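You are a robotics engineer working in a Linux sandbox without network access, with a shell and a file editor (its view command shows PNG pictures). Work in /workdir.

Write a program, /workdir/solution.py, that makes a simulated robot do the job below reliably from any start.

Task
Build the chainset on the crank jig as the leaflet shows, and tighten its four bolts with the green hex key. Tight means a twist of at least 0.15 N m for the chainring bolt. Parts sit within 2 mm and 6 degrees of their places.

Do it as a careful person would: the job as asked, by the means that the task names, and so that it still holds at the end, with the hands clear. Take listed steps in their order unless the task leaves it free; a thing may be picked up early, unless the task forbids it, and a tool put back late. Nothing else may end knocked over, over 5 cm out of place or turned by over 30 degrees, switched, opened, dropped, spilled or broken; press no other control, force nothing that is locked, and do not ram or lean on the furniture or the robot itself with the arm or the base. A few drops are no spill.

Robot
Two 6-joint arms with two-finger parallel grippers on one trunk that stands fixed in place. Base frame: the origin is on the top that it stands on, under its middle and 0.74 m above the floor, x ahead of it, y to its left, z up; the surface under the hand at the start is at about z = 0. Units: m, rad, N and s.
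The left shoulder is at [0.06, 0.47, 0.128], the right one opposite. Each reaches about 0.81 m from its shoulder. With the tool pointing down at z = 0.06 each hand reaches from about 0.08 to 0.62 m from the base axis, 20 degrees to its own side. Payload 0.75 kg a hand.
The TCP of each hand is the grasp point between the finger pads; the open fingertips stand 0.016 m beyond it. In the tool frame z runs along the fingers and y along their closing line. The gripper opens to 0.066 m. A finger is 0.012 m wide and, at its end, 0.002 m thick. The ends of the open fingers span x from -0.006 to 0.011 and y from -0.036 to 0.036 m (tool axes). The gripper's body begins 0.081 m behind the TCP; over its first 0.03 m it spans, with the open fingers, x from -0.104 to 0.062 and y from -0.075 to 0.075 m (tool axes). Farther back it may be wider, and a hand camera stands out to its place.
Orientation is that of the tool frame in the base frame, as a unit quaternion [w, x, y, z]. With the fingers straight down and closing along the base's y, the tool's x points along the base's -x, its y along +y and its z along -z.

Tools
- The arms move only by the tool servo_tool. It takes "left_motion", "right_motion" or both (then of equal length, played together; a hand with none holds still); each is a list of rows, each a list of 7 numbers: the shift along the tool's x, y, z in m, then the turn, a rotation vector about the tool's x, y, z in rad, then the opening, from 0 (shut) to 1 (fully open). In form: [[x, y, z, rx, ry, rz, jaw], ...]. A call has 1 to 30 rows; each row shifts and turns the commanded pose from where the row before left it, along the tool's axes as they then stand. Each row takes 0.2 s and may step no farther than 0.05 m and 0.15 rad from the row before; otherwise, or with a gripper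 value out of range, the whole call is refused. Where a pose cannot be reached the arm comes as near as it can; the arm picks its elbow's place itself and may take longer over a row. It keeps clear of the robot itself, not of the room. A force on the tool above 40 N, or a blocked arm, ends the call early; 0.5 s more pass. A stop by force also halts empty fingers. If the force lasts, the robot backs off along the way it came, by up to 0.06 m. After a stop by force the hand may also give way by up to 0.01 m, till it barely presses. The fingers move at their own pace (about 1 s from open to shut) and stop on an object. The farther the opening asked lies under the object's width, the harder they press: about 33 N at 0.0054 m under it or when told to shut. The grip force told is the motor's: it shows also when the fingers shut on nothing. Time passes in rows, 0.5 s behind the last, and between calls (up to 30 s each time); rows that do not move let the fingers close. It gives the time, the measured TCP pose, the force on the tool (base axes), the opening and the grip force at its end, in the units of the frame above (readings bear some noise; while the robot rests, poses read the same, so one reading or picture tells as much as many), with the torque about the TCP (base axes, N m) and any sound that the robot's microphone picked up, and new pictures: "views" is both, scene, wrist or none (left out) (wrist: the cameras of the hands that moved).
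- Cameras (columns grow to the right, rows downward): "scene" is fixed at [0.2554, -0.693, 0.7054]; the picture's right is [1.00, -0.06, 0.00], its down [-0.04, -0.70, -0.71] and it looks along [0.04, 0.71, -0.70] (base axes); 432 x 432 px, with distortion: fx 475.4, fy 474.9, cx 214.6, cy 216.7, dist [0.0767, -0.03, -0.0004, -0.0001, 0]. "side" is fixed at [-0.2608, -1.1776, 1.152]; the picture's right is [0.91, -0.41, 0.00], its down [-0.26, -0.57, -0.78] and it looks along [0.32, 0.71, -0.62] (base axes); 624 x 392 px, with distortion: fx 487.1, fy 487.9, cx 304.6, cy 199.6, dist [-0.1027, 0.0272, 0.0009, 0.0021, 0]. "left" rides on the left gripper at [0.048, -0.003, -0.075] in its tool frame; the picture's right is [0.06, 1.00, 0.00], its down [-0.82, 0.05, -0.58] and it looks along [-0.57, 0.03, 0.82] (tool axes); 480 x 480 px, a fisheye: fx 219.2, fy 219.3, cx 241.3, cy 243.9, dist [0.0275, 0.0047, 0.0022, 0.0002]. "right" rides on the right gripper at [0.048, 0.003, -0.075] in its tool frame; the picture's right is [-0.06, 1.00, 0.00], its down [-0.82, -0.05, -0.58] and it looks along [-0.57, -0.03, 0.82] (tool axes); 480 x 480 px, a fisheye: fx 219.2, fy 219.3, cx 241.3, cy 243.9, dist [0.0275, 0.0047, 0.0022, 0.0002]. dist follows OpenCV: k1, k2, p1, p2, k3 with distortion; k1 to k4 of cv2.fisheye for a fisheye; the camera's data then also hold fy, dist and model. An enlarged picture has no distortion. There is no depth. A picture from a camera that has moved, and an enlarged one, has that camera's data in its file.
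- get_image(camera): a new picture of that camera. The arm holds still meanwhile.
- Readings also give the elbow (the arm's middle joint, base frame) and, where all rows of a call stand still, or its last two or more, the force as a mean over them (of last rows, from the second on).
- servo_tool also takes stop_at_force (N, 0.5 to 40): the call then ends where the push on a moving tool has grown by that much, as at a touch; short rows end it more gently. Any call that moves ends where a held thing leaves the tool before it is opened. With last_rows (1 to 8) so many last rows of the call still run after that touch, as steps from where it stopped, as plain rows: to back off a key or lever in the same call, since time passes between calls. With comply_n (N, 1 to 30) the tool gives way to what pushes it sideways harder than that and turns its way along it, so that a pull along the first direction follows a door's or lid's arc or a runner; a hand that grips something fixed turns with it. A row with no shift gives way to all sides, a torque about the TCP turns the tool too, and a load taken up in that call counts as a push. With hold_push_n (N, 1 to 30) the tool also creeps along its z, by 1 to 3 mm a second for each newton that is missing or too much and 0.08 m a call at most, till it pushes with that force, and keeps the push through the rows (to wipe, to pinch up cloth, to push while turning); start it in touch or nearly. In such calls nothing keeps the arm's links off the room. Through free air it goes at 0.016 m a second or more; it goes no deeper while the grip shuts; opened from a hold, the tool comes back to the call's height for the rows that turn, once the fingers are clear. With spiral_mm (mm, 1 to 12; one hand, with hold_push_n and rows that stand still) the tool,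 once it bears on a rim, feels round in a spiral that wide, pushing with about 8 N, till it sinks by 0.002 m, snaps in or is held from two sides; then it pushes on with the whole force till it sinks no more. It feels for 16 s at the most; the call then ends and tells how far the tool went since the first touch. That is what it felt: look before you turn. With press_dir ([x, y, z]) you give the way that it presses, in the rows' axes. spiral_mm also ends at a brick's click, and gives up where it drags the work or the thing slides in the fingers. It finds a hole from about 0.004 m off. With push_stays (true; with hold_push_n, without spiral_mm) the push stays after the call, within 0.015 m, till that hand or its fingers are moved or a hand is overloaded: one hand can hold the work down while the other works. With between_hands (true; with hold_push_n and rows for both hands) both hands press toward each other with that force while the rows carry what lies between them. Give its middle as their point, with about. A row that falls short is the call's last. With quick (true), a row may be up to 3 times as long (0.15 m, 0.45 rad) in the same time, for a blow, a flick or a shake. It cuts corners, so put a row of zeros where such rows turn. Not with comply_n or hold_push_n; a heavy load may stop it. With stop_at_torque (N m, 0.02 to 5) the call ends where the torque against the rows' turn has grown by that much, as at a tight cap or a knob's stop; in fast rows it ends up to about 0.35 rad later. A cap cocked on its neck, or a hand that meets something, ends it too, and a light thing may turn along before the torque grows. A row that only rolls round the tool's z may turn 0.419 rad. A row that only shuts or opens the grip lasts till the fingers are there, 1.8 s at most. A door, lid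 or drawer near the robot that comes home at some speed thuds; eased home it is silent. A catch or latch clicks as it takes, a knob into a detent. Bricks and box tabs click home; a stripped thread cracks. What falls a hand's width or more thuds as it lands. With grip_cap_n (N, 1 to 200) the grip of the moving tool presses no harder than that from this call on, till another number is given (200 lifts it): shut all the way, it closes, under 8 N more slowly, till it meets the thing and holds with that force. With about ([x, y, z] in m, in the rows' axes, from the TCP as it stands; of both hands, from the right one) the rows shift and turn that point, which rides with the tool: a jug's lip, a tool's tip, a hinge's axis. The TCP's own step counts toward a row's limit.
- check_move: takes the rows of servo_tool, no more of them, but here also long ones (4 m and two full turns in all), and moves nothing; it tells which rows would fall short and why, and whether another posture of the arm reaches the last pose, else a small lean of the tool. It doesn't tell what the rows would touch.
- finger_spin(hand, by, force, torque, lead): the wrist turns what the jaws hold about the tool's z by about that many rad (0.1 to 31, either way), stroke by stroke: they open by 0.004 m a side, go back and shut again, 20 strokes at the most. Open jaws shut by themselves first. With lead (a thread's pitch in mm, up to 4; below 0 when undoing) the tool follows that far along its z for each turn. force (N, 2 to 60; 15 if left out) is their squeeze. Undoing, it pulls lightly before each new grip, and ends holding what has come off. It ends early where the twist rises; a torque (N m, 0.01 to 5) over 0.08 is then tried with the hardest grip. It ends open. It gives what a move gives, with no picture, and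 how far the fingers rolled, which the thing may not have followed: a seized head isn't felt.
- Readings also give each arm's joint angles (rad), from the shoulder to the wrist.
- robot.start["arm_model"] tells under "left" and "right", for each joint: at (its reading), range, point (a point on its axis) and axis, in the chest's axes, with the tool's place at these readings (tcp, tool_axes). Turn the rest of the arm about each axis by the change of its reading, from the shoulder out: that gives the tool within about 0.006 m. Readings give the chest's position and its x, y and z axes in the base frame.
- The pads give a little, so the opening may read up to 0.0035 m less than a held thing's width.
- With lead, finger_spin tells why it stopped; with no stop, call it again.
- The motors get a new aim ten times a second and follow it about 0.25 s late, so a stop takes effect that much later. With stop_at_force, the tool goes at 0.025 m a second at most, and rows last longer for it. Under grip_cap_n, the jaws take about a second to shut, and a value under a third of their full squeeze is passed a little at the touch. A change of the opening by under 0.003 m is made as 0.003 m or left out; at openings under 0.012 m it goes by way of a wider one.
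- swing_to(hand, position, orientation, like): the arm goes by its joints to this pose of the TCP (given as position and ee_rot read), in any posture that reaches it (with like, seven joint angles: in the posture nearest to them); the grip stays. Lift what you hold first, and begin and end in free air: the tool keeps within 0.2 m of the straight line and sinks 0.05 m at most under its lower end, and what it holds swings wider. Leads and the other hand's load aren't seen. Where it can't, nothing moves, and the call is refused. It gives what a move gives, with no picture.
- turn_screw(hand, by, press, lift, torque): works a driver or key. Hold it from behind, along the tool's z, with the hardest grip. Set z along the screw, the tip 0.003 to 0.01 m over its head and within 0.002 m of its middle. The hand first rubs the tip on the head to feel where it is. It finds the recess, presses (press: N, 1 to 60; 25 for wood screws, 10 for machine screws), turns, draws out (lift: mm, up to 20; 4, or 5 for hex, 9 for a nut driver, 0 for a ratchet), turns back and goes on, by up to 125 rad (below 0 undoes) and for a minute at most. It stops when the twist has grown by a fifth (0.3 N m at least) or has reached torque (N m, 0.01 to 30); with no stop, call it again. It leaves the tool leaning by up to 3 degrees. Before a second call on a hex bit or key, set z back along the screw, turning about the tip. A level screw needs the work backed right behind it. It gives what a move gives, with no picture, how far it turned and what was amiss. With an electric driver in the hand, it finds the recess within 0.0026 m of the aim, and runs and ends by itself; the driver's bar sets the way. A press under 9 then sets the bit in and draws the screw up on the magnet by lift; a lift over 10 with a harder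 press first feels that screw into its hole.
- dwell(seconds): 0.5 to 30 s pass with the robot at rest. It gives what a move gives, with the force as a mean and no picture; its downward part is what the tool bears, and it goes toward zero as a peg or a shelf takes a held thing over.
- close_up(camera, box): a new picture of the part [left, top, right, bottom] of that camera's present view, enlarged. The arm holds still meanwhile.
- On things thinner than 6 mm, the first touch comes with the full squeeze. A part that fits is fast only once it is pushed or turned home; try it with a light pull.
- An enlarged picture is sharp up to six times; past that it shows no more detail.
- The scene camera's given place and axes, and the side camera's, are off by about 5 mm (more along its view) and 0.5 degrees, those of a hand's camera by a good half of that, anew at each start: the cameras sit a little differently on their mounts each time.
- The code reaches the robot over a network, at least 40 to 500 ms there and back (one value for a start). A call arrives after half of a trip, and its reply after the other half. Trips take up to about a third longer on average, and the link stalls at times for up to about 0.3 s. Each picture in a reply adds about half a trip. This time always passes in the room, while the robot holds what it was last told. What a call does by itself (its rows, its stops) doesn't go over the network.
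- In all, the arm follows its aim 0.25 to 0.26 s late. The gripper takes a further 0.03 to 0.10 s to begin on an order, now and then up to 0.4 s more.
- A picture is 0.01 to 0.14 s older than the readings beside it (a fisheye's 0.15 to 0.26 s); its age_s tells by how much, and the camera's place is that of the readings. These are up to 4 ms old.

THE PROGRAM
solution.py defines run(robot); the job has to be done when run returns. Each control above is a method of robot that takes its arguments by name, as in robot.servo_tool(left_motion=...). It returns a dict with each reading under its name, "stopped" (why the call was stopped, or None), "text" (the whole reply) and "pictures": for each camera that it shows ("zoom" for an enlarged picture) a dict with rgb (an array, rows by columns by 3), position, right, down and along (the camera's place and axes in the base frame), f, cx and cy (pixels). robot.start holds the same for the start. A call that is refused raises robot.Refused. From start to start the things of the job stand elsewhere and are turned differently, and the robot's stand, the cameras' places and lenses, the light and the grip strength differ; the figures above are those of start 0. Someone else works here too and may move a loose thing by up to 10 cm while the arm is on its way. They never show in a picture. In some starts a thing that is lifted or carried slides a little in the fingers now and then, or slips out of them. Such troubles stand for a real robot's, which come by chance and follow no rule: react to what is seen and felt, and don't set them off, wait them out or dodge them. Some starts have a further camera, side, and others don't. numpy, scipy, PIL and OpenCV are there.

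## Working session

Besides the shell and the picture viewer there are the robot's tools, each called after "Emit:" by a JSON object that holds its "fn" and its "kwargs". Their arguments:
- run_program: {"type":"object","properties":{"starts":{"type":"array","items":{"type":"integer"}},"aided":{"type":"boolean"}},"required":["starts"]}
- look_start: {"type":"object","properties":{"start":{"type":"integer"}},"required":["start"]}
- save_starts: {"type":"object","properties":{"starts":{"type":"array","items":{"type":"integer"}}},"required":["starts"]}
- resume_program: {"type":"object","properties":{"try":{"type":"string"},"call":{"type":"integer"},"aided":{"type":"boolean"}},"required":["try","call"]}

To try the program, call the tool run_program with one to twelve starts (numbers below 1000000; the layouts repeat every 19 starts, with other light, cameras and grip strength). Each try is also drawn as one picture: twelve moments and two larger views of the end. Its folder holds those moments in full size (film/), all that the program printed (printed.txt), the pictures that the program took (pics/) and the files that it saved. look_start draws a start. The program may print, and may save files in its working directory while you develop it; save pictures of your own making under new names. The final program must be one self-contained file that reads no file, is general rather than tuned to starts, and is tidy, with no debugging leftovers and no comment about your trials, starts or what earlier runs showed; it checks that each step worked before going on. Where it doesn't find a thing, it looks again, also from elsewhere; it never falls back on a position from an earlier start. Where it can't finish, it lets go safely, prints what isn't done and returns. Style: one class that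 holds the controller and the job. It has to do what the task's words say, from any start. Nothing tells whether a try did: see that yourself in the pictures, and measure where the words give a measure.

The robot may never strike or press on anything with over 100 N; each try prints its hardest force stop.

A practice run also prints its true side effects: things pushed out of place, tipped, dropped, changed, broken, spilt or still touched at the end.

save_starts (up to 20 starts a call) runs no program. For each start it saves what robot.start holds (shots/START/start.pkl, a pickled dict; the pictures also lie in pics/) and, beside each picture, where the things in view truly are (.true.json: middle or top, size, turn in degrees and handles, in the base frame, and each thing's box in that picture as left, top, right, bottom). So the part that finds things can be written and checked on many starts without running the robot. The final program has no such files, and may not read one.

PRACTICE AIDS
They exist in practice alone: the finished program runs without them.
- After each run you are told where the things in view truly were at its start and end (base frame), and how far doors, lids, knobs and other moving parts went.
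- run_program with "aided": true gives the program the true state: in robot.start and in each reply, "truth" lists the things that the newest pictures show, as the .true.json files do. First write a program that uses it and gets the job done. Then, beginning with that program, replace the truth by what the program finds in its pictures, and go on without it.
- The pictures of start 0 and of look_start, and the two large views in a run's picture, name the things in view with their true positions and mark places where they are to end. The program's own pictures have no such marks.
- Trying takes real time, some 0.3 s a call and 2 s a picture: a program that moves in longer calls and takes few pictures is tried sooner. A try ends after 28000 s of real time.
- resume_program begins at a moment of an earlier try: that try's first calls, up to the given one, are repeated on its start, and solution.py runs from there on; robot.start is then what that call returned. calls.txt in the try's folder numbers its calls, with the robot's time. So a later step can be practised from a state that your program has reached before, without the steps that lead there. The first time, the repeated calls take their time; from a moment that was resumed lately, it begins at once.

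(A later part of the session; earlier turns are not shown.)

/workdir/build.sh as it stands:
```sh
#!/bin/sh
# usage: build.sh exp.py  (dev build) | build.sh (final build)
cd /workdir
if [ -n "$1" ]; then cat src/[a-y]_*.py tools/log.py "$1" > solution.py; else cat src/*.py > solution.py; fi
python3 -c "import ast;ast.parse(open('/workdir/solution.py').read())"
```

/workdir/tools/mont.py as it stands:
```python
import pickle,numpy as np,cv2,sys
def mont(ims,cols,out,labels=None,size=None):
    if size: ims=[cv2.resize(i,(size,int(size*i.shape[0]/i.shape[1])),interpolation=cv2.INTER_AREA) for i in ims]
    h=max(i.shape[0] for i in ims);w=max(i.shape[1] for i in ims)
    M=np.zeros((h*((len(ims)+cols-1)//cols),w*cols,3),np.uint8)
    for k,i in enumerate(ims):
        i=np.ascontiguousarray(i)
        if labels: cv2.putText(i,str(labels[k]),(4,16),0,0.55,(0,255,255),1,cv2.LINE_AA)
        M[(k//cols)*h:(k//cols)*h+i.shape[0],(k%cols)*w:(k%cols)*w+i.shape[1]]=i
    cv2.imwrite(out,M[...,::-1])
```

```bash
cd /workdir && cat src/e_core.py src/f_look.py
```

```text
# How far each joint's aim must lead it before it moves.
PLAY = np.array([2.4, 19.0, 6.3, 3.4, 3.5, 3.5]) * 1e-3
SCATTER = np.array([1.2, 3.0, 2.5, 2.2, 2.5, 2.2]) * 1e-3
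# Likely errors: of the board's place, then for each arm of its foot, its joint readings and its camera's mount.
ARM_ERRORS = np.r_[1.5, 1.5, 2, 0.004, 0.004, 0.004, 0.012, 0.02, 0.025, 0.04, 0.045, 0.045, 3, 3, 3, 0.006, 0.006, 0.006]
ERRORS = np.r_[9, 9, 3, 0.003, 0.003, 0.014, ARM_ERRORS, ARM_ERRORS]
SLACK = np.diag(np.repeat([0.5, 0.003], 3) ** 2)
SURE = 0.3
SHOULDER_ONLY = np.eye(6)[1]
PARKED = {'left': hand_pose((380, 390, 220), 0), 'right': hand_pose((340, -400, 240), 0)}
MIDDLES = {'crank': (50, 0, 6), 'guard': (0, 0, 1.5), 'big': (0, 0, 1.5), 'small': (0, 0, 1.5), 'spacer': (0, 0, 2.5),
           'bolt': (0, 0, 11), 'key': (0, 0, 60)}
LEANS = {'crank': (0, 15, -15, 30, -30), 'guard': (0, 15, -15, 30), 'big': (0, 15, -15, 25, 35), 'small': (0, 15, -15, 30),
         'spacer': (30, 35, 38, 20, 10, 0), 'bolt': (0, 15, -15, 30, -30)}
DROPS = {'crank': (0, 3), 'guard': (0, 3, 6), 'big': (0, 2, 4), 'small': (0,), 'spacer': (0, 1, 2.5), 'bolt': (0,)}
AIMED = {**MIDDLES, 'crank': (CRANK_LENGTH / 2, 0, 0), 'spacer': (0, 0, 0), 'bolt': (0, 0, 0), 'key': (0, 0, 0)}
BORES = {'crank': [(0, 0, 0), (CRANK_LENGTH, 0, 0)], **dict.fromkeys(RIMS, np.c_[POSTS, np.zeros(4)]),
         **dict.fromkeys(('spacer', 'bolt', 'key'), [(0, 0, 0)])}
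LIMITS = {'crank': (0.7, 1.5, 0.012, 0.007), **dict.fromkeys(RIMS, (0.5, 1.5, 0.02, 0.008)),
          **dict.fromkeys(('spacer', 'bolt', 'key'), (0.5, 1.5, 0.035, 0.1))}
STACK = {'guard': 15.0, 'big': 22.0, 'spacer': 25.0, 'small': 30.0, 'bolt': POST_TOP - BOLT_SHANK}


class ChainsetBuilder:
    """Both arms, what is known of the bench (in the board's frame), and the job."""

    def __init__(self, robot):
        self.robot = robot
        self.arms = {}
        for k, side in enumerate(SHOULDER):
            lens, read = view_of(robot.start['pictures'][side]), read_pose(robot.start, side)
            self.arms[side] = Record(side=side, slot=np.arange(18) + 6 + 18 * k, lens=lens, mount=inv(read) @ lens.read,
                                     command=read, jaw=FULL_OPENING, droop=np.zeros(6), trim=np.eye(4), held=None,
                                     grip=None, blur=SLACK)
        self.note(robot.start)
        self.base = np.eye(4)
        self.errors, self.error_cov = np.zeros(len(ERRORS)), np.diag(ERRORS ** 2)
        self.sightings = []
        self.places = {'board': np.eye(4), **STANDS, 'key': KEY_STAND, **{f'spacer{k}': PEGS[k] for k in range(4)}}

    # ------------------------------------------------------------ where the hands truly are

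    def note(self, reply):
        for side, arm in self.arms.items():
            arm.joints = read_joints(reply, side)
            arm.opening = reply[side + '_opening'] * 1000
        return reply

    def foot(self, arm):
        """The arm's frame at its shoulder."""
        return nudge(self.errors[:6]) @ self.base @ frame(SHOULDER[arm.side]) @ nudge(self.errors[arm.slot[:6]])

    def eye(self, arm):
        """The camera's pose in the tool's frame."""
        return arm.mount @ nudge(self.errors[arm.slot[12:]])

    def links(self, arm, joints):
        root = self.foot(arm) @ frame(-SHOULDER[arm.side])
        return [root @ link for link in chain(arm.side, joints + self.errors[arm.slot[6:12]])]

    def tool(self, arm, joints=None):
        return self.links(arm, arm.joints if joints is None else joints)[-1] @ arm.trim

    def joints_for(self, arm, tool):
        """The joint readings at which the tool truly has this pose, or None."""
        joints = backward(arm.side, frame(SHOULDER[arm.side]) @ inv(self.foot(arm)) @ tool @ inv(arm.trim))
        return None if joints is None else wrap(joints - self.errors[arm.slot[6:12]])

    def foresee(self, arm, joints):
        """The camera's pose at these readings (with None: in the tool's frame), and how the errors move it."""
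        camera, slopes = self.eye(arm), np.zeros((6, len(ERRORS)))
        slopes[:, arm.slot[12:]] = np.eye(6)
        if joints is not None:
            *links, tool = self.links(arm, joints)
            camera = tool @ camera
            slopes[:, :6] = adjoint(inv(camera))
            slopes[:, arm.slot[:6]] = adjoint(inv(camera) @ self.foot(arm))
            for column, link, axis in zip(arm.slot[6:12], inv(camera) @ np.array(links), JOINT_AXES):
                slopes[:, column] = np.r_[np.cross(link[:3, 3], link[:3, :3] @ axis), link[:3, :3] @ axis]
        return camera, slopes

    def learn(self, arm, joints, guess, prior, found, slack):
        """Adds what a picture told of the camera's pose, and finds the errors that explain all pictures best."""
        firmness = np.linalg.inv(found.cov) - 0.97 * np.linalg.inv(prior)
        step = np.linalg.solve(firmness, np.linalg.solve(found.cov, found.step))
        scale = np.linalg.inv(np.linalg.cholesky(4 * np.linalg.inv(firmness) + slack))
        alike = [s for s in self.sightings if s.arm is arm and joints is not None and s.joints is not None
                 and np.abs(s.joints - joints).max() < 0.05]
        self.sightings = [s for s in self.sightings if not any(s is other for other in alike[1:])]
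        self.sightings.append(Record(arm=arm, joints=joints, pose=guess @ inv(nudge(step)), scale=scale))
        for _ in range(3 if len(self.sightings) < 20 else 1):
            normal, pull = np.diag(ERRORS ** -2.0), -self.errors / ERRORS ** 2
            for sighting in self.sightings:
                camera, slopes = self.foresee(sighting.arm, sighting.joints)
                miss, rows = sighting.scale @ six_of(inv(camera) @ sighting.pose), sighting.scale @ slopes
                doubt = miss @ np.linalg.solve(np.eye(6) + rows @ self.error_cov @ rows.T, miss)
                normal += rows.T @ rows / (1 + doubt / 25)
                pull += rows.T @ miss / (1 + doubt / 25)
            self.error_cov = np.linalg.inv(normal)
            self.errors = self.errors + self.error_cov @ pull

    # ------------------------------------------------------------ looking

    def bench(self, without=()):
        return [piece(name, pose) for name, pose in self.places.items() if name not in without]

    def hand_pieces(self, arm):
        """The hand and what it holds, in the tool's frame."""
        return [finger_shade(arm.opening)] + ([piece(arm.held, arm.grip)] if arm.held else [])

    def camera(self, arm):
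        return self.tool(arm) @ self.eye(arm)

    def screens(self, arm):
        """Both hands and their loads, in the frame of this arm's camera."""
        return [p for other in self.arms.values()
                for p in shifted(self.hand_pieces(other), inv(self.camera(arm)) @ self.tool(other))]

    def photo(self, arm, points, pad):
        """A close-up, by the hand's camera, of those of the points that the fingers leave in sight."""
        points = apply(inv(self.camera(arm)), np.atleast_2d(points))
        shown = in_picture(arm.lens, points, 40) & ~hidden_by(shifted([finger_shade(arm.opening)], inv(self.eye(arm))), points)
        points = points[shown] if shown.any() else points
        pixels = project(arm.lens, points)
        half = int(np.clip(np.ptp(pixels, axis=0).max() / 2 + arm.lens.f[0] * np.arctan(pad / norm(points).min()), 38, 140))
        middle = (pixels.min(0) + pixels.max(0)) / 2 - arm.lens.centre
        column, row = (arm.lens.centre + unit(middle) * min(norm(middle), 230 - half)).astype(int).tolist()
        reply = self.robot.close_up(camera=arm.side, box=[column - half, row - half, column + half, row + half])
        return view_of(reply['pictures']['zoom'])

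    def take_bearings(self, arm, view, unsure=()):
        """Tells from the known things in a picture where the camera is."""
        camera = self.camera(arm)
        slopes = self.foresee(arm, arm.joints)[1]
        arm.blur = 2 * (slopes @ self.error_cov @ slopes.T + SLACK)
        things = shifted(self.bench(), inv(camera))
        screens = self.screens(arm) + [p for p in things if p.name in unsure]
        found = match(view, [p for p in things if p.name not in unsure], screens, np.eye(4), arm.blur)
        if found.score < 0.3 or found.count < 40:
            return False
        self.learn(arm, arm.joints, camera, arm.blur, found, SLACK)
        arm.trim = inv(self.links(arm, arm.joints)[-1]) @ camera @ inv(found.motion) @ inv(self.eye(arm))
        arm.blur = np.linalg.inv(np.linalg.inv(4 * found.cov) + np.linalg.inv(arm.blur))
        return True

    def study_fingers(self, arm):
        """Tells from the fingers' outline how the camera sits on the hand."""
        view = self.photo(arm, apply(self.tool(arm), (0, 0, 0)), arm.opening + 12)
        mount = arm.slot[12:]
        prior = 2 * self.error_cov[np.ix_(mount, mount)] + SLACK
        found = match(view, shifted([finger_outline(arm.opening)], inv(self.eye(arm))), [], np.eye(4), prior)
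        if found.score > 0.6:
            self.learn(arm, None, self.eye(arm), prior, found, 0.02 * SLACK)
            arm.trim = np.eye(4)
        return found.score > 0.6

    def find_board(self, pictures):
        kit, trials = self.bench(), []
        for picture in pictures:
            view = view_of(picture)
            for score, pose in sweep(view, view.read, kit, [], np.array([350, 0, 18.0]), 560, 4,
                                     np.arange(0, 360, 2) * DEG, 1):
                seen = inv(view.read) @ pose
                found = match(view, shifted(kit, seen), [], seen, np.diag([8, 8, 6, 0.01, 0.01, 0.025]) ** 2)
                trials.append((score + found.score, pose @ nudge(found.step)))
        score, pose = max(trials, key=lambda trial: trial[0])
        self.base = inv(at(*pose[:2, 3], 0, yaw_of(pose)))
        return score > 0.42

    def measure(self, arm, view, name, guess, spread):
        """The pose of a part near a guess, and how well the picture bears it out."""
        camera = self.camera(arm)
        seen = inv(camera) @ guess
        screens = [p for p in self.screens(arm) + shifted(self.bench(), inv(camera)) if p.name != name]
        pivot = inv(camera) @ frame(apply(guess, MIDDLES[kind_of(name)]))
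        prior = np.diag(np.square(spread)) + adjoint(inv(pivot)) @ arm.blur @ adjoint(inv(pivot)).T
        found = match(view, [piece(name, seen)], screens, pivot, prior)
        return camera @ found.motion @ seen, found.score

    def measure_grip(self, arm, view, widen=1.0):
        """Tells how the held part lies in the fingers; false if it is not to be seen there."""
        back = inv(self.eye(arm))
        screens = [p for p in self.screens(arm) if p.name != arm.held] + shifted(self.bench(), inv(self.camera(arm)))
        prior = np.diag(np.square(widen * np.array([1.2, 0.7, 1.2, 0.025, 0.04, 0.025])))
        found = match(view, [piece(arm.held, back @ arm.grip)], screens, back @ at(TIP_MIDDLE, 0, TIP_Z - 3), prior)
        if found.score > SURE:
            arm.grip = inv(back) @ found.motion @ back @ arm.grip
        return found.score > SURE or (widen < 2 and self.measure_grip(arm, view, 3.5))
```

```bash
cd /workdir && cat src/g_move.py src/h_handle.py
```

```text
    # ------------------------------------------------------------ moving

    def ground(self, without=()):
        pillars = [(self.base[:3, 3], 60, 600)]
        pillars += [(self.foot(arm)[:3, 3], *size) for arm in self.arms.values() for size in ((105, 25), (75, 80), (55, 170))]
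        return terrain(self.bench(without), pillars)

    def ease(self, arm, tool):
        return leeway(arm.side, self.joints_for(arm, tool))

    def play(self, arm, aims, rest=1):
        """Sends the motors a run of aims (joint angles), a row each."""
        rows, jaw = [], float(arm.jaw / FULL_OPENING)
        for aim in aims:
            step = six_of(inv(arm.command) @ forward(arm.side, np.clip(aim, JOINT_LOW + 0.02, JOINT_HIGH - 0.02)))
            parts = int(max(norm(step[:3]) / 48, norm(step[3:]) / 0.145)) + 1
            for way in [arm.command @ nudge(step * (k + 1) / parts) for k in range(parts)]:
                rows.append((six_of(inv(arm.command) @ way) * np.repeat([0.001, 1], 3)).tolist() + [jaw])
                arm.command = way
        rows += [[0.0] * 6 + [jaw]] * rest
        for first in range(0, len(rows), 30):
            reply = self.note(self.robot.servo_tool(**{arm.side + '_motion': rows[first:first + 30]}))
            if reply['stopped'] or 'out of reach' in reply['text']:
                arm.command = read_pose(reply, arm.side)
                raise RuntimeError(f'the {arm.side} arm did not finish a move')

    def steer(self, arm, path, rest=1, free=True):
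        """Takes the joints through these readings, with their aims leading by their play and droop."""
        aims, start, turned_at, way = [], arm.joints, arm.joints, np.zeros(6)
        for joints in path:
            going = (np.abs(joints - turned_at) > 0.4 * SCATTER) | ((joints - turned_at) * way > 0)
            way, turned_at = np.where(going, np.sign(joints - turned_at), way), np.where(going, joints, turned_at)
            aims.append(joints + PLAY * way + arm.droop)
        self.play(arm, aims, rest)
        if free:
            arm.droop = np.clip(arm.droop + 0.35 * np.abs(way) * np.clip(path[-1] - arm.joints, -0.02, 0.02), -0.04, 0.04)

    def set_jaw(self, arm, opening):
        rest = 2 + int(abs(opening - arm.opening) / 12)
        arm.jaw = min(opening, FULL_OPENING)
        self.play(arm, [], rest)

    def within_reach(self, arm, tool):
        """Joint readings for a pose on the way, drawn toward the shoulder if it lies too far."""
        inward = unit((self.foot(arm) - tool)[:3, 3] * (1, 1, 0))
        for shift in range(0, 150, 3):
            joints = self.joints_for(arm, frame(inward * shift) @ tool)
            if joints is not None and joints[2] > 0.4 and joints[4] < JOINT_HIGH[4] - 0.03:
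                return joints
        raise RuntimeError(f'the {arm.side} arm cannot reach a pose on its way')

    def line(self, arm, start, goal, pace):
        step = six_of(inv(start) @ goal)
        count = int(max(norm(step[:3]), 250 * norm(step[3:])) / pace) + 1
        return [self.within_reach(arm, start @ nudge(step * (k + 1) / count)) for k in range(count)]

    def slide(self, arm, goal, pace=10.0, free=True):
        """Moves the tool in a straight line, by `pace` millimetres a row."""
        self.steer(arm, self.line(arm, self.tool(arm), goal, pace), free=free)

    def travel(self, arm, goal):
        """Takes the tool and its load to a pose in free air, over all that stands between."""
        start, end = self.tool(arm), self.within_reach(arm, goal)
        step = six_of(inv(start) @ goal)
        count = int(max(norm(step[:3]) / 24, norm(step[3:]) / 0.09, np.abs(end - arm.joints).max() / 0.09)) + 1
        shares = np.arange(count + 1) / count
        shares = 0.5 * shares + 0.5 * np.sin(shares * np.pi / 2) ** 2
        poses = [self.tool(arm, arm.joints + (end - arm.joints) * share) for share in shares]
        load = apply(arm.grip, SHAPES[kind_of(arm.held)].samples[::4, :3]) if arm.held else np.zeros((0, 3))
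        points, heights = np.vstack([HAND_POINTS, finger_points(max(arm.opening, arm.jaw)), load]), self.ground()[10]
        fine = [self.tool(arm, arm.joints + (end - arm.joints) * share) for share in np.linspace(0, 1, 3 * count + 1)]
        cruise = max(pose[2, 3] + 16 - headroom(heights, apply(pose, points)) for pose in fine)
        poses = [at(z=max(0, cruise - pose[2, 3])) @ pose for pose in poses]
        path = self.line(arm, start, poses[0], 15) + [self.within_reach(arm, pose) for pose in poses[1:]]
        self.steer(arm, path + self.line(arm, poses[-1], self.tool(arm, end), 15))

    def park(self, arm):
        goal = nudge(self.errors[:6]) @ self.base @ PARKED[arm.side]
        if norm(six_of(inv(self.tool(arm)) @ goal) * np.repeat([1, 150], 3)) > 40:
            self.travel(arm, goal)

    def other(self, arm):
        return self.arms['left' if arm.side == 'right' else 'right']

    def settle(self, arm, goal, point, limits, above=0.0, tries=8):
        """Trims the joints till a point of the tool is within `limits` (level, height, tilt, yaw) of its goal.

        The joints stick and slip, so as few as possible are moved. With `above` the tool stays so much short
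        of the goal along the way that the shoulder alone would take it.
        """
        weights = 1 / np.array(limits)[[0, 0, 1, 2, 2, 3]]
        for tries_left in range(tries, -1, -1):
            tool = self.tool(arm)
            axes = np.array([link[:3, :3] @ axis for link, axis in zip(self.links(arm, arm.joints), JOINT_AXES)])
            levers = apply(tool, point) - np.array(self.links(arm, arm.joints))[:6, :3, 3]
            slopes = np.c_[np.cross(axes, levers), axes].T
            sinking = slopes[:, 1] / slopes[2, 1]
            miss = np.r_[apply(goal, point) - apply(tool, point), six_of(goal @ inv(tool))[3:]] + above * sinking
            scale = np.diag(weights)
            if above:
                scale[:2, 2] = -weights[:2] * sinking[:2]
            miss, slopes = scale @ miss, scale @ slopes
            if max(norm(miss[:2]), abs(miss[2]), norm(miss[3:5]), abs(miss[5])) < 1 or not tries_left:
                return bool(tries_left)
            options = []
            for used in list(itertools.product((0, 1), repeat=6))[1:]:
                turns = np.linalg.lstsq(slopes * used, miss, rcond=None)[0]
                options.append((np.sum((miss - slopes @ turns) ** 2) + 0.15 * np.sum((slopes * used * SCATTER) ** 2), turns))
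            turns = min(options, key=lambda option: option[0])[1]
            run_up = np.sign(turns.round(6)) * np.maximum(self.RUN_UP * SCATTER - np.abs(turns), 0)
            self.steer(arm, [arm.joints - run_up] * 2 * bool(run_up.any()) + [arm.joints + turns])

    # ------------------------------------------------------------ taking and placing

    def strain(self, arm, tool, rise):
        """A cost for how hard a pose, and one above it, is to reach."""
        ease = min(self.ease(arm, tool), self.ease(arm, at(z=rise) @ tool) + 0.05)
        return np.inf if ease < 0.07 else 6 * max(0, 0.4 - ease) + 0.05 * abs(self.joints_for(arm, tool)[5])

    def plan(self, name, seats, sides=('left', 'right'), leans=None):
        """The best arm, pinch and seat for taking a part from where it lies to one of the seats, or None."""
        kind, pose, ground = kind_of(name), self.places[name], self.ground([name])
        picks = []
        for point, closing, width, depths, extra in holds(kind, pose):
            for gap in (5, 2.5):
                fingers = finger_points(width + 2 * gap)
                for flip, lean, depth in itertools.product((1, -1), leans or LEANS[kind], depths):
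                    tool = pinch_pose(point, np.arctan2(closing[1], closing[0]) + flip * np.pi / 2, lean * DEG, depth)
                    cost = extra + (5 - gap) / 4 + 0.4 * (depths[0] - depth) + abs(lean - (leans or LEANS[kind])[0]) / 40
                    cost += crowding(ground, tool, fingers)
                    if kind != 'spacer' and (inv(tool) @ pose)[0, 3] < -15:
                        cost += 2
                    picks += [Record(cost=cost + self.strain(self.arms[side], tool, 30), arm=self.arms[side], name=name,
                                     grip=inv(tool) @ pose, width=width, gap=gap) for side in sides if cost < np.inf]
        best, least = None, np.inf
        for pick in sorted(picks, key=lambda p: p.cost)[:400]:
            if pick.cost >= least:
                break
            fingers = finger_points(pick.width + 4)
            for seat, extra in seats:
                tool = seat @ inv(pick.grip)
                cost = pick.cost + extra + self.strain(pick.arm, tool, 25)
                if cost < least:
                    squeeze, drop = min((crowding(ground, at(z=drop) @ tool, fingers) + 0.1 * drop, drop) for drop in DROPS[kind])
                    if cost + squeeze < least:
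                        best, least = Record(**vars(pick), seat=seat, drop=drop), cost + squeeze
        return best

    def outline(self, name, pose):
        return apply(pose, SHAPES[kind_of(name)].samples[::5, :3])

    def check_place(self, arm, name, spread):
        """Looks at a part where it should lie, and notes where it does; false if it is not there."""
        view = self.photo(arm, self.outline(name, self.places[name]), 28)
        self.take_bearings(arm, view, [name])
        pose, score = self.measure(arm, view, name, self.places[name], spread)
        if score > SURE:
            self.places[name] = pose
        return score > SURE

    def take(self, plan):
        """Pinches and lifts a part as planned."""
        arm, name = plan.arm, plan.name
        expected = self.places[name]
        self.park(self.other(arm))
        arm.jaw = max(plan.width + 2 * plan.gap, 30)
        self.travel(arm, at(z=40) @ expected @ inv(plan.grip))
        for above, spread in ((40, (3, 3, 0.5, 0.01, 0.01, 0.06)), (16, (0.7, 0.7, 0.3, 0.01, 0.01, 0.02))):
            if not self.check_place(arm, name, spread):
                raise LookupError(f'the {name} is no longer where it was')
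            arm.jaw = plan.width + 2 * plan.gap
            goal = self.places[name] @ inv(plan.grip)
            self.slide(arm, at(z=16 if above > 16 else 9) @ goal)
        pad = (TIP_MIDDLE, 0, TIP_Z)
        self.settle(arm, goal, pad, (0.9, 3, 0.03, 0.03), above=9, tries=4)
        self.sink(arm, goal)
        self.set_jaw(arm, 0)
        if not plan.width - 5 < arm.opening < plan.width + 2:
            raise LookupError(f'the fingers missed the {name}')
        arm.held, arm.grip = name, inv(self.tool(arm)) @ self.places.pop(name)
        self.slide(arm, at(z=25) @ self.tool(arm), 6)

    def sink(self, arm, goal, within=0.8, tries=3):
        """Lowers the tool to a goal's height by the shoulder alone; gives how far it stays above."""
        for _ in range(tries):
            short = (self.tool(arm) - goal)[2, 3]
            if abs(short) > within:
                rate = (self.tool(arm, arm.joints + 1e-3 * SHOULDER_ONLY) - self.tool(arm))[2, 3] / 1e-3
                count = int(abs(short) / 3) + 2
                self.steer(arm, [arm.joints - SHOULDER_ONLY * short / rate * (k + 1) / count for k in range(count)], free=False)
        return (self.tool(arm) - goal)[2, 3]

    def check_load(self, arm, around):
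        """Looks at the held part and the place below it."""
        load = self.outline(arm.held, self.tool(arm) @ arm.grip)
        view = self.photo(arm, np.vstack([load, around]), 14)
        if not self.measure_grip(arm, view):
            raise LookupError(f'the {arm.held} has left the fingers')
        self.take_bearings(arm, view)

    def fit_on(self, plan, entry):
        """Threads the held part on to what it sits on, which stands out by `entry`, and lets it go there."""
        arm, name, seat = plan.arm, plan.name, plan.seat
        kind = kind_of(name)
        mouth = at(z=entry) @ seat
        self.travel(arm, at(z=14) @ mouth @ inv(arm.grip))
        for _ in range(6):
            self.check_load(arm, self.outline(name, mouth))
            self.slide(arm, at(z=4) @ mouth @ inv(arm.grip), 5)
            self.check_load(arm, self.outline(name, mouth))
            goal = mouth @ inv(arm.grip)
            self.settle(arm, goal, apply(arm.grip, AIMED[kind]), LIMITS[kind], above=3.5)
            short = self.sink(arm, at(z=-5) @ goal, 1.5, 2)
            self.check_load(arm, self.outline(name, mouth))
            say('  sunk', short, six_of(inv(mouth) @ self.tool(arm) @ arm.grip) * np.repeat([1, 1 / DEG], 3))
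            if apply(inv(mouth) @ self.tool(arm) @ arm.grip, BORES[kind])[:, 2].max() < -1.5:
                break
            self.slide(arm, at(z=8) @ goal, 5)
        else:
            raise RuntimeError(f'the {name} would not go on')
        self.slide(arm, at(z=plan.drop + 0.5) @ seat @ inv(arm.grip), 3, free=False)
        self.let_go(arm, plan.width + 5)

    def let_go(self, arm, opening):
        self.places[arm.held] = self.tool(arm) @ arm.grip
        arm.held = None
        self.set_jaw(arm, opening)
        self.slide(arm, at(z=22) @ self.tool(arm), 6)
```

```bash
cd /workdir && cat src/i_job.py exp.py tools/log.py tools/dev.py tools/truth.py
```

```text
    # ------------------------------------------------------------ the job

    def get_ready(self):
        """Finds the board, and learns how each arm's readings err."""
        fixed = [name for name in ('scene', 'side') if name in self.robot.start['pictures']]
        self.find_board([self.robot.start['pictures'][name] for name in fixed])
        for arm in self.arms.values():
            self.take_bearings(arm, arm.lens)
        for arm in self.arms.values():
            turn = Rotation.from_matrix(PARKED[arm.side][:3, :3]).as_quat()
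            self.note(self.robot.swing_to(hand=arm.side, position=(PARKED[arm.side][:3, 3] / 1000).tolist(),
                                          orientation=np.roll(turn, 1).tolist()))
            arm.command = PARKED[arm.side]
        for side, spots in (('right', ((250, -60), (120, 0), (200, 40))), ('left', ((-200, 0), (-60, 40), (-60, -70)))):
            arm = self.arms[side]
            self.park(self.other(arm))
            arm.jaw, studied = 40, 0
            for spot, roll, lean in zip(spots, (-1.4, 0, 1.4), (0.1, 0.4, 0.2)):
                outward = np.r_[spot, 0] - self.foot(arm)[:3, 3]
                poses = [hand_pose(np.r_[spot, 0] - back * unit(outward * (1, 1, 0)) + 150 * EZ,
                                   np.arctan2(outward[1], outward[0]) + roll, lean) for back in (0, 40, -40, 80, 120, 160, 200)]
                self.travel(arm, max(poses, key=lambda pose: min(self.ease(arm, pose), 0.1)))
                self.take_bearings(arm, self.photo(arm, self.camera(arm)[:3, 3] * (1, 1, 0), 150))
                studied += studied < 2 and self.study_fingers(arm)

    def seats(self, name, post=None):
        """The poses, alike by the part's symmetry, in which it belongs, each with a cost."""
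        kind = kind_of(name)
        if kind == 'crank':
            return [(JIG_HUB, 0)]
        hub = self.places['crank'] @ at(z=STACK[kind])
        if post is None:
            return [(hub @ at(yaw=k * np.pi / 2), 0.3 * bool(k)) for k in range(4)]
        return [(hub @ at(*POSTS[post], 0, yaw * DEG), 0) for yaw in range(0, 360, 10)]

def run(robot):
    t0=time.time()
    try: body(Spy(robot))
    except Exception: traceback.print_exc(limit=-3)
    dump(); print('real %.0f'%(time.time()-t0))
def body(robot):
    c=ChainsetBuilder(robot); c.RUN_UP=3*(int(robot.start['left_position'][0]*1e4)%2); say('RUNUP',c.RUN_UP)
    c.get_ready()
    for name,post in (('crank',None),('guard',None),('big',None),('spacer0',1),('spacer1',2),('spacer2',0),('spacer3',3),('small',None)):
        c.play(c.arms['left'],[],1); checkpoint(c,name)
        p=c.plan(name,c.seats(name,post)); c.take(p)
        c.fit_on(p,13 if name=='crank' else POST_TOP-STACK[kind_of(name)])
        c.places[name]=p.seat; p.arm.jaw=50; c.play(p.arm,[],3)
        ok=c.check_place(p.arm,name,(.7,.7,2,.02,.02,.01)); say('PLACED',name,ok,six_of(inv(p.seat)@c.places[name])*D6)
# ---- development logging (not part of the final program)
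import pickle, time, traceback, sys
np.set_printoptions(precision=2, suppress=True, linewidth=200)
LOG = []
CALLS = [0]
LINES = []
def say(*a):
    LINES.append(f'[{CALLS[0]}] ' + ' '.join(('%.2f' % x if isinstance(x, float) else str(x)) for x in a))
def callers(n=4):
    f = sys._getframe(2); out = []
    while f and len(out) < n:
        if f.f_code.co_name not in ('<listcomp>', '<genexpr>', 'call', 'wrapped'): out.append(f.f_code.co_name)
        f = f.f_back
    return '<'.join(out)
class Spy:
    def __init__(s, robot): s.robot = robot; s.start = robot.start; s.Refused = robot.Refused; s.last = robot.start
    def __getattr__(s, name):
        def call(**kw):
            r = getattr(s.robot, name)(**kw); CALLS[0] += 1
            e = dict(kind=name, n=CALLS[0], by=callers(6), kw={k: v for k, v in kw.items() if 'motion' not in k}, r={k: v for k, v in r.items() if k != 'pictures'})
            for k, p in (r.get('pictures') or {}).items():
                p['n'] = CALLS[0]
                e['pic'] = {**p, 'rgb': cv2.imencode('.jpg', np.asarray(p['rgb'])[..., ::-1], [1, 96, cv2.IMWRITE_JPEG_SAMPLING_FACTOR, cv2.IMWRITE_JPEG_SAMPLING_FACTOR_444])[1]}
            if 'left_position' in r: s.last = r
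            if r.get('stopped'): say('HALT', name, r['stopped'], e['by'])
            LOG.append(e); return r
        return call
_view_of, _match = view_of, match
def view_of(p):
    v = _view_of(p); v.n = p.get('n', 0); return v
def match(view, pieces, screens, pivot, prior, *a, **k):
    m = _match(view, pieces, screens, pivot, prior, *a, **k)
    slim = lambda ps: [(p.name, p.pose, getattr(p.shape, 'opening', None)) for p in ps]
    LOG.append(dict(kind='match', n=view.n, by=callers(), pieces=slim(pieces), screens=slim(screens), pivot=pivot, prior=prior, m=vars(m)))
    say('  match', view.n, callers(2), pieces[0].name if len(pieces) == 1 else len(pieces), 'score', float(m.score), 'n', m.count, 'strain', float(m.strain), m.step * np.repeat([1, 1 / DEG], 3))
    return m
def traced(name, before=None):
    f = getattr(ChainsetBuilder, name)
    def wrapped(self, *a, **k):
        n0 = CALLS[0]; out = f(self, *a, **k)
        before(self, out, CALLS[0] - n0, *a, **k); return out
    setattr(ChainsetBuilder, name, wrapped)
D6 = np.repeat([1, 1 / DEG], 3)
traced('settle', lambda s, out, n, arm, goal, point, *a, **k: say('  settle', arm.side, out, n, apply(s.tool(arm), point) - apply(goal, point)))
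traced('sink', lambda s, out, n, arm, goal, *a, **k: say('  sink', arm.side, n, (s.tool(arm) - goal)[:3, 3]))
traced('set_jaw', lambda s, out, n, arm, o: say('  jaw', arm.side, o, '->', arm.opening, 'F', s.robot.last[arm.side + '_grip_force']))
traced('plan', lambda s, p, n, name, *a, **k: say('PLAN', name, p and (p.arm.side, 'cost %.2f' % p.cost, 'w', p.width, 'gap', p.gap, 'drop', p.drop, 'lean %.0f' % (np.arcsin((s.places[name] @ inv(p.grip))[2, 0]) / DEG), 'origin', p.grip[:3, 3], 'seat yaw %.0f' % (yaw_of(p.seat) / DEG))))
_steer = ChainsetBuilder.steer
def steer(self, arm, path, rest=1, free=True, **k):
    q0, d0 = arm.joints, arm.droop
    _steer(self, arm, path, rest, free, **k)
    LOG.append(dict(kind='steer', side=arm.side, by=callers(1), q0=q0, goal=path[-1], q=arm.joints, aim=backward(arm.side, arm.command), droop=d0, free=free, held=arm.held, len=len(path)))
ChainsetBuilder.steer = steer
def checkpoint(c, tag):
    state = {k: v for k, v in vars(c).items() if k != 'robot'}
    for a in c.arms.values(): a.lens.rgb = a.lens.slopes = None
    pickle.dump((CALLS[0], state), open(f'ck_{tag}.pkl', 'wb')); say('CHECKPOINT', tag, CALLS[0], 'clock', c.robot.last['clock'])
def restore(robot, pattern):
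    import glob
    for f in sorted(glob.glob(pattern), reverse=True):
        n, state = pickle.load(open(f, 'rb'))
        if all(np.abs(a.joints - read_joints(robot.start, h)).max() < 2.5e-3 for h, a in state['arms'].items()):
            c = ChainsetBuilder.__new__(ChainsetBuilder); vars(c).update(state); c.robot = robot; CALLS[0] = n; say('RESTORED', f); return c
    raise SystemError('no checkpoint')
def dump():
    pickle.dump(LOG, open('log.pkl', 'wb')); open('trace.txt', 'w').write('\n'.join(LINES) + '\n')
import sys,pickle,time,os
sys.path.insert(0,'/workdir/tools')
from mont import mont
for f in ('a_geom','b_parts','c_vision','d_arm'):
    if os.path.exists(f'/workdir/src/{f}.py'): exec(compile(open(f'/workdir/src/{f}.py').read(),f,'exec'))
np.set_printoptions(precision=2,suppress=True,linewidth=200)
def overlay(view,pieces,screens=[],scale=2,color=(0,255,0),im=None):
    s=seen_edges(view,pieces,screens)
    if im is None: im=cv2.resize(view.rgb,None,fx=scale,fy=scale,interpolation=cv2.INTER_CUBIC)
    for u in (project(view,s[:,:3])+.5)*scale-.5: cv2.circle(im,tuple(np.rint(u*16).astype(int)),int(10*scale//2+4),color,-1,cv2.LINE_AA,4)
    return im
def read_pose(r,h):
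    e=r[h+'_ee_rot']; T=np.eye(4); T[:3,:3]=Rotation.from_quat([*e[1:],e[0]]).as_matrix(); T[:3,3]=np.array(r[h+'_position'])*1000; return T
def read_joints(r,h):
    q=np.delete(r[h+'_joint angles'],2)*MIRROR[h]; T=read_pose(r,h); F=forward(h,q); J=jacobian(h,q)
    e=np.r_[T[:3,3]-F[:3,3],Rotation.from_matrix(T[:3,:3]@F[:3,:3].T).as_rotvec()]
    w=np.r_[[1/.1]*3,[1/.001]*3]
    return q+np.linalg.lstsq(np.vstack([J*w[:,None],np.eye(6)/.0006]),np.r_[e*w,np.zeros(6)],rcond=None)[0]
def plot(series,size=(480,360),title=''):
    im=np.full((size[1],size[0],3),255,np.uint8); A=np.vstack([np.c_[x,y] for x,y in series]); lo,hi=A.min(0),A.max(0); hi=hi+1e-9
    cols=[(0,0,200),(200,0,0),(0,150,0),(200,120,0),(150,0,150),(0,150,150),(0,0,0)]
    for (x,y),c in zip(series,cols):
        u=(np.c_[x,y]-lo)/(hi-lo)*(np.array(size)-60)+30; u[:,1]=size[1]-u[:,1]; u=u.astype(np.int32)
        cv2.polylines(im,[u],False,c,1,cv2.LINE_AA)
        for p in u: cv2.circle(im,tuple(p),2,c,-1)
    cv2.putText(im,f'{title} x[{lo[0]:.3g},{hi[0]:.3g}] y[{lo[1]:.3g},{hi[1]:.3g}]',(4,16),0,.5,(0,0,0),1,cv2.LINE_AA)
    return im
def grid(im,scale=2,step=40,gain=1):
    im=cv2.resize(np.clip(255*(im/255.)**(1/gain),0,255).astype(np.uint8),None,fx=scale,fy=scale,interpolation=cv2.INTER_CUBIC)
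    for x in range(0,im.shape[1]//scale,step):
        for y in range(0,im.shape[0]//scale,step):
            cv2.drawMarker(im,(int((x+.5)*scale),int((y+.5)*scale)),(0,255,0),cv2.MARKER_CROSS,5,1)
        cv2.putText(im,str(x),(x*scale,12),0,.4,(255,0,0),1,cv2.LINE_AA)
    for y in range(0,im.shape[0]//scale,step): cv2.putText(im,str(y),(0,y*scale+4),0,.4,(255,0,0),1,cv2.LINE_AA)
    return im
def rays(view,px):
    px=np.atleast_2d(np.array(px,float)); f=(px-view.centre)/view.f
    if view.lens=='fisheye':
        b=norm(f); a=b.copy()
        for _ in range(6): a=b/np.polyval([*view.dist[3::-1],1],a**2)
        return np.c_[f/b[:,None]*np.sin(a)[:,None],np.cos(a)]
    return unit(np.c_[f,np.ones(len(f))])
def tri(origins,dirs):
    A=sum(np.eye(3)-np.outer(d,d) for d in dirs); b=sum((np.eye(3)-np.outer(d,d))@o for o,d in zip(origins,dirs)); return np.linalg.solve(A,b)
MOUNT={'left':nudge(np.array([47.8,-2.8,-75.2,-.49,-.4615,1.4595])),'right':nudge(np.array([47.9,3.5,-75.8,-.469,-.4978,1.5745]))}
def scatter(series,size=(420,320),title=''):
    im=np.full((size[1],size[0],3),255,np.uint8); A=np.vstack([np.c_[x,y] for x,y in series]); lo,hi=A.min(0),A.max(0)+1e-9
    cols=[(0,0,200),(200,0,0),(0,150,0),(200,120,0),(150,0,150),(0,150,150),(0,0,0)]
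    def P(a):
        u=(a-lo)/(hi-lo)*(np.array(size)-60)+30; u[:,1]=size[1]-u[:,1]; return u.astype(np.int32)
    o=P(np.zeros((1,2)))[0]; cv2.line(im,(0,int(o[1])),(size[0],int(o[1])),(200,200,200)); cv2.line(im,(int(o[0]),0),(int(o[0]),size[1]),(200,200,200))
    for (x,y),c in zip(series,cols*9):
        for p in P(np.c_[x,y]): cv2.circle(im,tuple(p),2,c,-1)
    cv2.putText(im,f'{title} x[{lo[0]:.3g},{hi[0]:.3g}] y[{lo[1]:.3g},{hi[1]:.3g}]',(4,16),0,.45,(0,0,0),1,cv2.LINE_AA)
    return im
def load(run):
    L=pickle.load(open(f'/workdir/runs/{run}/log.pkl','rb')); return L
def pic_view(l): return view_of({**l['pic'],'rgb':np.ascontiguousarray(cv2.imdecode(l['pic']['rgb'],1)[...,::-1])})
import json,glob,numpy as np,pickle
def truth(s):
    out={}
    for f in sorted(glob.glob(f'/workdir/shots/{s}/pics/*.true.json')):
        for t in json.load(open(f))['things']:
            out[(t['name'],tuple(t['centre']))]=t
    return list(out.values())
if __name__=='__main__':
  for s in range(19):
    T=truth(s)
    b=[t for t in T if t['name']=='chainset board'][0]
    a=np.radians(b['yaw']);R=np.array([[np.cos(a),-np.sin(a)],[np.sin(a),np.cos(a)]])
    st=pickle.load(open(f'/workdir/shots/{s}/start.pkl','rb'))
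    print('==',s,b['centre'],b['yaw'],b['size'],list(st['pictures']), st['pictures']['scene']['position'], st['chest position'])
    line=''
    for t in sorted(T,key=lambda t:t['name']):
        if t is b: continue
        l=R.T@(np.array(t['centre'][:2])-b['centre'][:2])
        line+=f"{t['name'].replace('chainring ','')[:9]}({l[0]*1000:.0f},{l[1]*1000:.0f},{t['centre'][2]*1000:.0f};{(t['yaw']-b['yaw']+180)%360-180:.0f},{t['tilt']}) "
    print(line)
```

```bash
cd /workdir && ./build.sh exp.py && wc -l solution.py && ls runs | tail -20
```

```text
1231 solution.py
002_start1
003_start0
004_start0
005_start0
006_start2
006_start3
007_start0
007_start1
007_start10
007_start11
007_start4
007_start9
008_start0
008_start4
```

Emit:
{"fn": "run_program", "kwargs": {"starts": [0,1,2,3]}}

```text
start 0: the program ran to its end; ended at 445 s after 297 calls; force stops 0; side effects: small chainring is still touched; picture: runs/009_start0/film.png
truly, at the start (base frame, m): crank arm middle [0.458, 0.05, 0.037], turned -84.0 degrees; chain guard middle [0.402, 0.306, 0.028], turned -84.0 degrees; big chainring middle [0.457, -0.181, 0.026], turned -84.0 degrees; small chainring middle [0.241, 0.249, 0.026], turned -84.0 degrees; chainring spacer middle [0.318, -0.165, 0.023], turned -84.0 degrees; chainring spacer middle [0.322, -0.201, 0.023], turned -84.0 degrees; chainring spacer middle [0.325, -0.236, 0.023], turned -84.0 degrees; chainring spacer middle [0.329, -0.272, 0.023], turned -84.0 degrees; chainring bolt middle [0.212, -0.196, 0.006], turned -174.0 degrees; chainring bolt middle [0.4, -0.004, 0.018], turned 112.0 degrees; chainring bolt middle [0.285, -0.167, 0.018], turned 81.0 degrees; chainring bolt middle [0.413, -0.339, 0.006], turned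 -126.0 degrees; chainset board middle [0.359, 0.036, 0.024], turned -84.0 degrees; crank jig middle [0.289, -0.012, 0.032], turned -84.0 degrees; hex key middle [0.385, -0.309, 0.064], turned 6.0 degrees; chainset leaflet middle [0.642, 0.051, 0.133], turned -83.0 degrees
truly, at the end (base frame, m): crank arm middle [0.288, -0.008, 0.055], turned -84.0 degrees; chain guard middle [0.281, 0.063, 0.058], turned -84.0 degrees; big chainring middle [0.281, 0.063, 0.063], turned -84.0 degrees; small chainring middle [0.281, 0.064, 0.078], turned -84.0 degrees; chainring spacer middle [0.305, 0.092, 0.067], turned 51.0 degrees; chainring spacer middle [0.251, 0.086, 0.067], turned 44.0 degrees; chainring spacer middle [0.31, 0.039, 0.067], turned 54.0 degrees; chainring spacer middle [0.257, 0.033, 0.067], turned 69.0 degrees; chainring bolt middle [0.212, -0.196, 0.006], turned -174.0 degrees; chainring bolt middle [0.4, -0.004, 0.018], turned 112.0 degrees; chainring bolt middle [0.285, -0.167, 0.018], turned 81.0 degrees; chainring bolt middle [0.413, -0.339, 0.006], turned -126.0 degrees; chainset board middle [0.359, 0.036, 0.024], turned -84.0 degrees; crank jig middle [0.289, -0.012, 0.032], turned -84.0 degrees; hex key middle [0.385, -0.309, 0.064], turned 6.0 degrees; chainset leaflet middle [0.642, 0.051, 0.133], turned -83.0 degrees
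Traceback (most recent call last):
  File "solution.py", line 1220, in run
    try: body(Spy(robot))
         ~~~~^^^^^^^^^^^^
  File "solution.py", line 1229, in body
    c.fit_on(p,13 if name=='crank' else POST_TOP-STACK[kind_of(name)])
    ~~~~~~~~^^^^^^^^^^^^^^^^^^^^^^^^^^^^^^^^^^^^^^^^^^^^^^^^^^^^^^^^^^
  File "solution.py", line 1107, in fit_on
    raise RuntimeError(f'the {name} would not go on')
RuntimeError: the small would not go on
real 595

start 1: the program ran to its end; ended at 455 s after 305 calls; force stops 0; side effects: small chainring is still touched; picture: runs/009_start1/film.png
truly, at the start (base frame, m): crank arm middle [0.453, 0.006, 0.037], turned -87.0 degrees; chain guard middle [0.411, 0.265, 0.028], turned -87.0 degrees; big chainring middle [0.439, -0.224, 0.026], turned -87.0 degrees; small chainring middle [0.247, 0.217, 0.026], turned -87.0 degrees; chainring spacer middle [0.3, -0.201, 0.023], turned -87.0 degrees; chainring spacer middle [0.302, -0.237, 0.023], turned -87.0 degrees; chainring spacer middle [0.304, -0.273, 0.023], turned -87.0 degrees; chainring spacer middle [0.305, -0.309, 0.023], turned -87.0 degrees; chainring bolt middle [0.23, 0.125, 0.018], turned -72.0 degrees; chainring bolt middle [0.375, -0.018, 0.018], turned -64.0 degrees; chainring bolt middle [0.214, -0.334, 0.018], turned -1.0 degrees; chainring bolt middle [0.202, -0.133, 0.018], turned -47.0 degrees; hex key middle [0.359, -0.348, 0.064], turned 3.0 degrees; crank jig middle [0.28, -0.046, 0.032], turned -87.0 degrees; chainset board middle [0.353, -0.003, 0.024], turned -87.0 degrees; chainset leaflet middle [0.631, 0.006, 0.133], turned -88.0 degrees
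truly, at the end (base frame, m): crank arm middle [0.28, -0.043, 0.055], turned -87.0 degrees; chain guard middle [0.277, 0.028, 0.058], turned -88.0 degrees; big chainring middle [0.277, 0.028, 0.063], turned -87.0 degrees; small chainring middle [0.277, 0.027, 0.079], turned -87.0 degrees; chainring spacer middle [0.302, 0.056, 0.067], turned -171.0 degrees; chainring spacer middle [0.249, 0.054, 0.067], turned -154.0 degrees; chainring spacer middle [0.305, 0.003, 0.067], turned 28.0 degrees; chainring spacer middle [0.251, 0.0, 0.067], turned -154.0 degrees; chainring bolt middle [0.23, 0.125, 0.018], turned -72.0 degrees; chainring bolt middle [0.375, -0.018, 0.018], turned -64.0 degrees; chainring bolt middle [0.214, -0.334, 0.018], turned -1.0 degrees; chainring bolt middle [0.202, -0.133, 0.018], turned -47.0 degrees; crank jig middle [0.28, -0.046, 0.032], turned -87.0 degrees; chainset board middle [0.353, -0.003, 0.024], turned -87.0 degrees; hex key middle [0.359, -0.348, 0.064], turned 3.0 degrees; chainset leaflet middle [0.631, 0.006, 0.133], turned -88.0 degrees
Traceback (most recent call last):
  File "solution.py", line 1220, in run
    try: body(Spy(robot))
         ~~~~^^^^^^^^^^^^
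  File "solution.py", line 1229, in body
    c.fit_on(p,13 if name=='crank' else POST_TOP-STACK[kind_of(name)])
    ~~~~~~~~^^^^^^^^^^^^^^^^^^^^^^^^^^^^^^^^^^^^^^^^^^^^^^^^^^^^^^^^^^
  File "solution.py", line 1107, in fit_on
    raise RuntimeError(f'the {name} would not go on')
RuntimeError: the small would not go on
real 662

start 2: the program ran to its end; ended at 551 s after 334 calls; force stops 0; side effects: small chainring is still touched; picture: runs/009_start2/film.png
truly, at the start (base frame, m): crank arm middle [0.414, -0.035, 0.037], turned -96.0 degrees; chain guard middle [0.409, 0.228, 0.028], turned -96.0 degrees; big chainring middle [0.367, -0.261, 0.026], turned -96.0 degrees; small chainring middle [0.24, 0.204, 0.026], turned -96.0 degrees; chainring spacer middle [0.234, -0.217, 0.023], turned -96.0 degrees; chainring spacer middle [0.23, -0.253, 0.023], turned -96.0 degrees; chainring spacer middle [0.227, -0.289, 0.023], turned -96.0 degrees; chainring spacer middle [0.223, -0.325, 0.023], turned -96.0 degrees; chainring bolt middle [0.107, -0.266, 0.006], turned 172.0 degrees; chainring bolt middle [0.338, -0.146, 0.018], turned 64.0 degrees; chainring bolt middle [0.164, -0.349, 0.018], turned 155.0 degrees; chainring bolt middle [0.122, -0.158, 0.006], turned -151.0 degrees; chainset board middle [0.314, -0.029, 0.024], turned -96.0 degrees; crank jig middle [0.236, -0.062, 0.032], turned -96.0 degrees; hex key middle [0.271, -0.372, 0.064], turned -6.0 degrees; chainset leaflet middle [0.593, -0.056, 0.133], turned -96.0 degrees
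truly, at the end (base frame, m): crank arm middle [0.236, -0.058, 0.055], turned -96.0 degrees; chain guard middle [0.243, 0.013, 0.058], turned -96.0 degrees; big chainring middle [0.243, 0.013, 0.063], turned -96.0 degrees; small chainring middle [0.243, 0.014, 0.078], turned -96.0 degrees; chainring spacer middle [0.272, 0.037, 0.067], turned 27.0 degrees; chainring spacer middle [0.219, 0.043, 0.067], turned 18.0 degrees; chainring spacer middle [0.267, -0.016, 0.067], turned -15.0 degrees; chainring spacer middle [0.213, -0.011, 0.067], turned -12.0 degrees; chainring bolt middle [0.107, -0.266, 0.006], turned 172.0 degrees; chainring bolt middle [0.338, -0.146, 0.018], turned 64.0 degrees; chainring bolt middle [0.164, -0.349, 0.018], turned 155.0 degrees; chainring bolt middle [0.122, -0.158, 0.006], turned -151.0 degrees; crank jig middle [0.236, -0.062, 0.032], turned -96.0 degrees; chainset board middle [0.314, -0.029, 0.024], turned -96.0 degrees; hex key middle [0.271, -0.372, 0.064], turned -6.0 degrees; chainset leaflet middle [0.593, -0.056, 0.133], turned -96.0 degrees
Traceback (most recent call last):
  File "solution.py", line 1220, in run
    try: body(Spy(robot))
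         ~~~~^^^^^^^^^^^^
  File "solution.py", line 1229, in body
    c.fit_on(p,13 if name=='crank' else POST_TOP-STACK[kind_of(name)])
    ~~~~~~~~^^^^^^^^^^^^^^^^^^^^^^^^^^^^^^^^^^^^^^^^^^^^^^^^^^^^^^^^^^
  File "solution.py", line 1107, in fit_on
    raise RuntimeError(f'the {name} would not go on')
RuntimeError: the small would not go on
real 776

start 3: the program ran to its end; ended at 363 s after 227 calls; force stops 0; side effects: small chainring is still touched; picture: runs/009_start3/film.png
truly, at the start (base frame, m): crank arm middle [0.377, 0.013, 0.037], turned -83.0 degrees; chain guard middle [0.316, 0.269, 0.028], turned -83.0 degrees; big chainring middle [0.379, -0.217, 0.026], turned -83.0 degrees; small chainring middle [0.156, 0.209, 0.026], turned -83.0 degrees; chainring spacer middle [0.24, -0.204, 0.023], turned -83.0 degrees; chainring spacer middle [0.244, -0.239, 0.023], turned -83.0 degrees; chainring spacer middle [0.248, -0.275, 0.023], turned -83.0 degrees; chainring spacer middle [0.252, -0.311, 0.023], turned -83.0 degrees; chainring bolt middle [0.392, -0.329, 0.018], turned 52.0 degrees; chainring bolt middle [0.14, -0.081, 0.018], turned 15.0 degrees; chainring bolt middle [0.211, -0.228, 0.018], turned 75.0 degrees; chainring bolt middle [0.206, -0.358, 0.018], turned 132.0 degrees; chainset board middle [0.278, -0.003, 0.024], turned -83.0 degrees; hex key middle [0.309, -0.346, 0.064], turned 7.0 degrees; chainset leaflet middle [0.56, -0.005, 0.133], turned -84.0 degrees; crank jig middle [0.208, -0.051, 0.032], turned -83.0 degrees
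truly, at the end (base frame, m): crank arm middle [0.208, -0.047, 0.055], turned -83.0 degrees; chain guard middle [0.2, 0.023, 0.058], turned -83.0 degrees; big chainring middle [0.2, 0.024, 0.063], turned -83.0 degrees; small chainring middle [0.156, 0.208, 0.052], turned -83.0 degrees; chainring spacer middle [0.223, 0.053, 0.067], turned -152.0 degrees; chainring spacer middle [0.17, 0.047, 0.067], turned -142.0 degrees; chainring spacer middle [0.229, 0.0, 0.067], turned -111.0 degrees; chainring spacer middle [0.176, -0.006, 0.067], turned -133.0 degrees; chainring bolt middle [0.392, -0.329, 0.018], turned 52.0 degrees; chainring bolt middle [0.14, -0.081, 0.018], turned 15.0 degrees; chainring bolt middle [0.211, -0.228, 0.018], turned 75.0 degrees; chainring bolt middle [0.206, -0.358, 0.018], turned 132.0 degrees; hex key middle [0.309, -0.346, 0.064], turned 7.0 degrees; crank jig middle [0.208, -0.051, 0.032], turned -83.0 degrees; chainset board middle [0.278, -0.003, 0.024], turned -83.0 degrees; scrap tray middle [0.452, -0.697, 0.013], turned -83.0 degrees
Traceback (most recent call last):
  File "solution.py", line 961, in travel
    path = self.line(arm, start, poses[0], 15) + [self.within_reach(arm, pose) for pose in poses[1:]]
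           ~~~~~~~~~^^^^^^^^^^^^^^^^^^^^^^^^^^
  File "solution.py", line 942, in line
    return [self.within_reach(arm, start @ nudge(step * (k + 1) / count)) for k in range(count)]
            ~~~~~~~~~~~~~~~~~^^^^^^^^^^^^^^^^^^^^^^^^^^^^^^^^^^^^^^^^^^^^
  File "solution.py", line 937, in within_reach
    raise RuntimeError(f'the {arm.side} arm cannot reach a pose on its way')
RuntimeError: the left arm cannot reach a pose on its way
real 436
```

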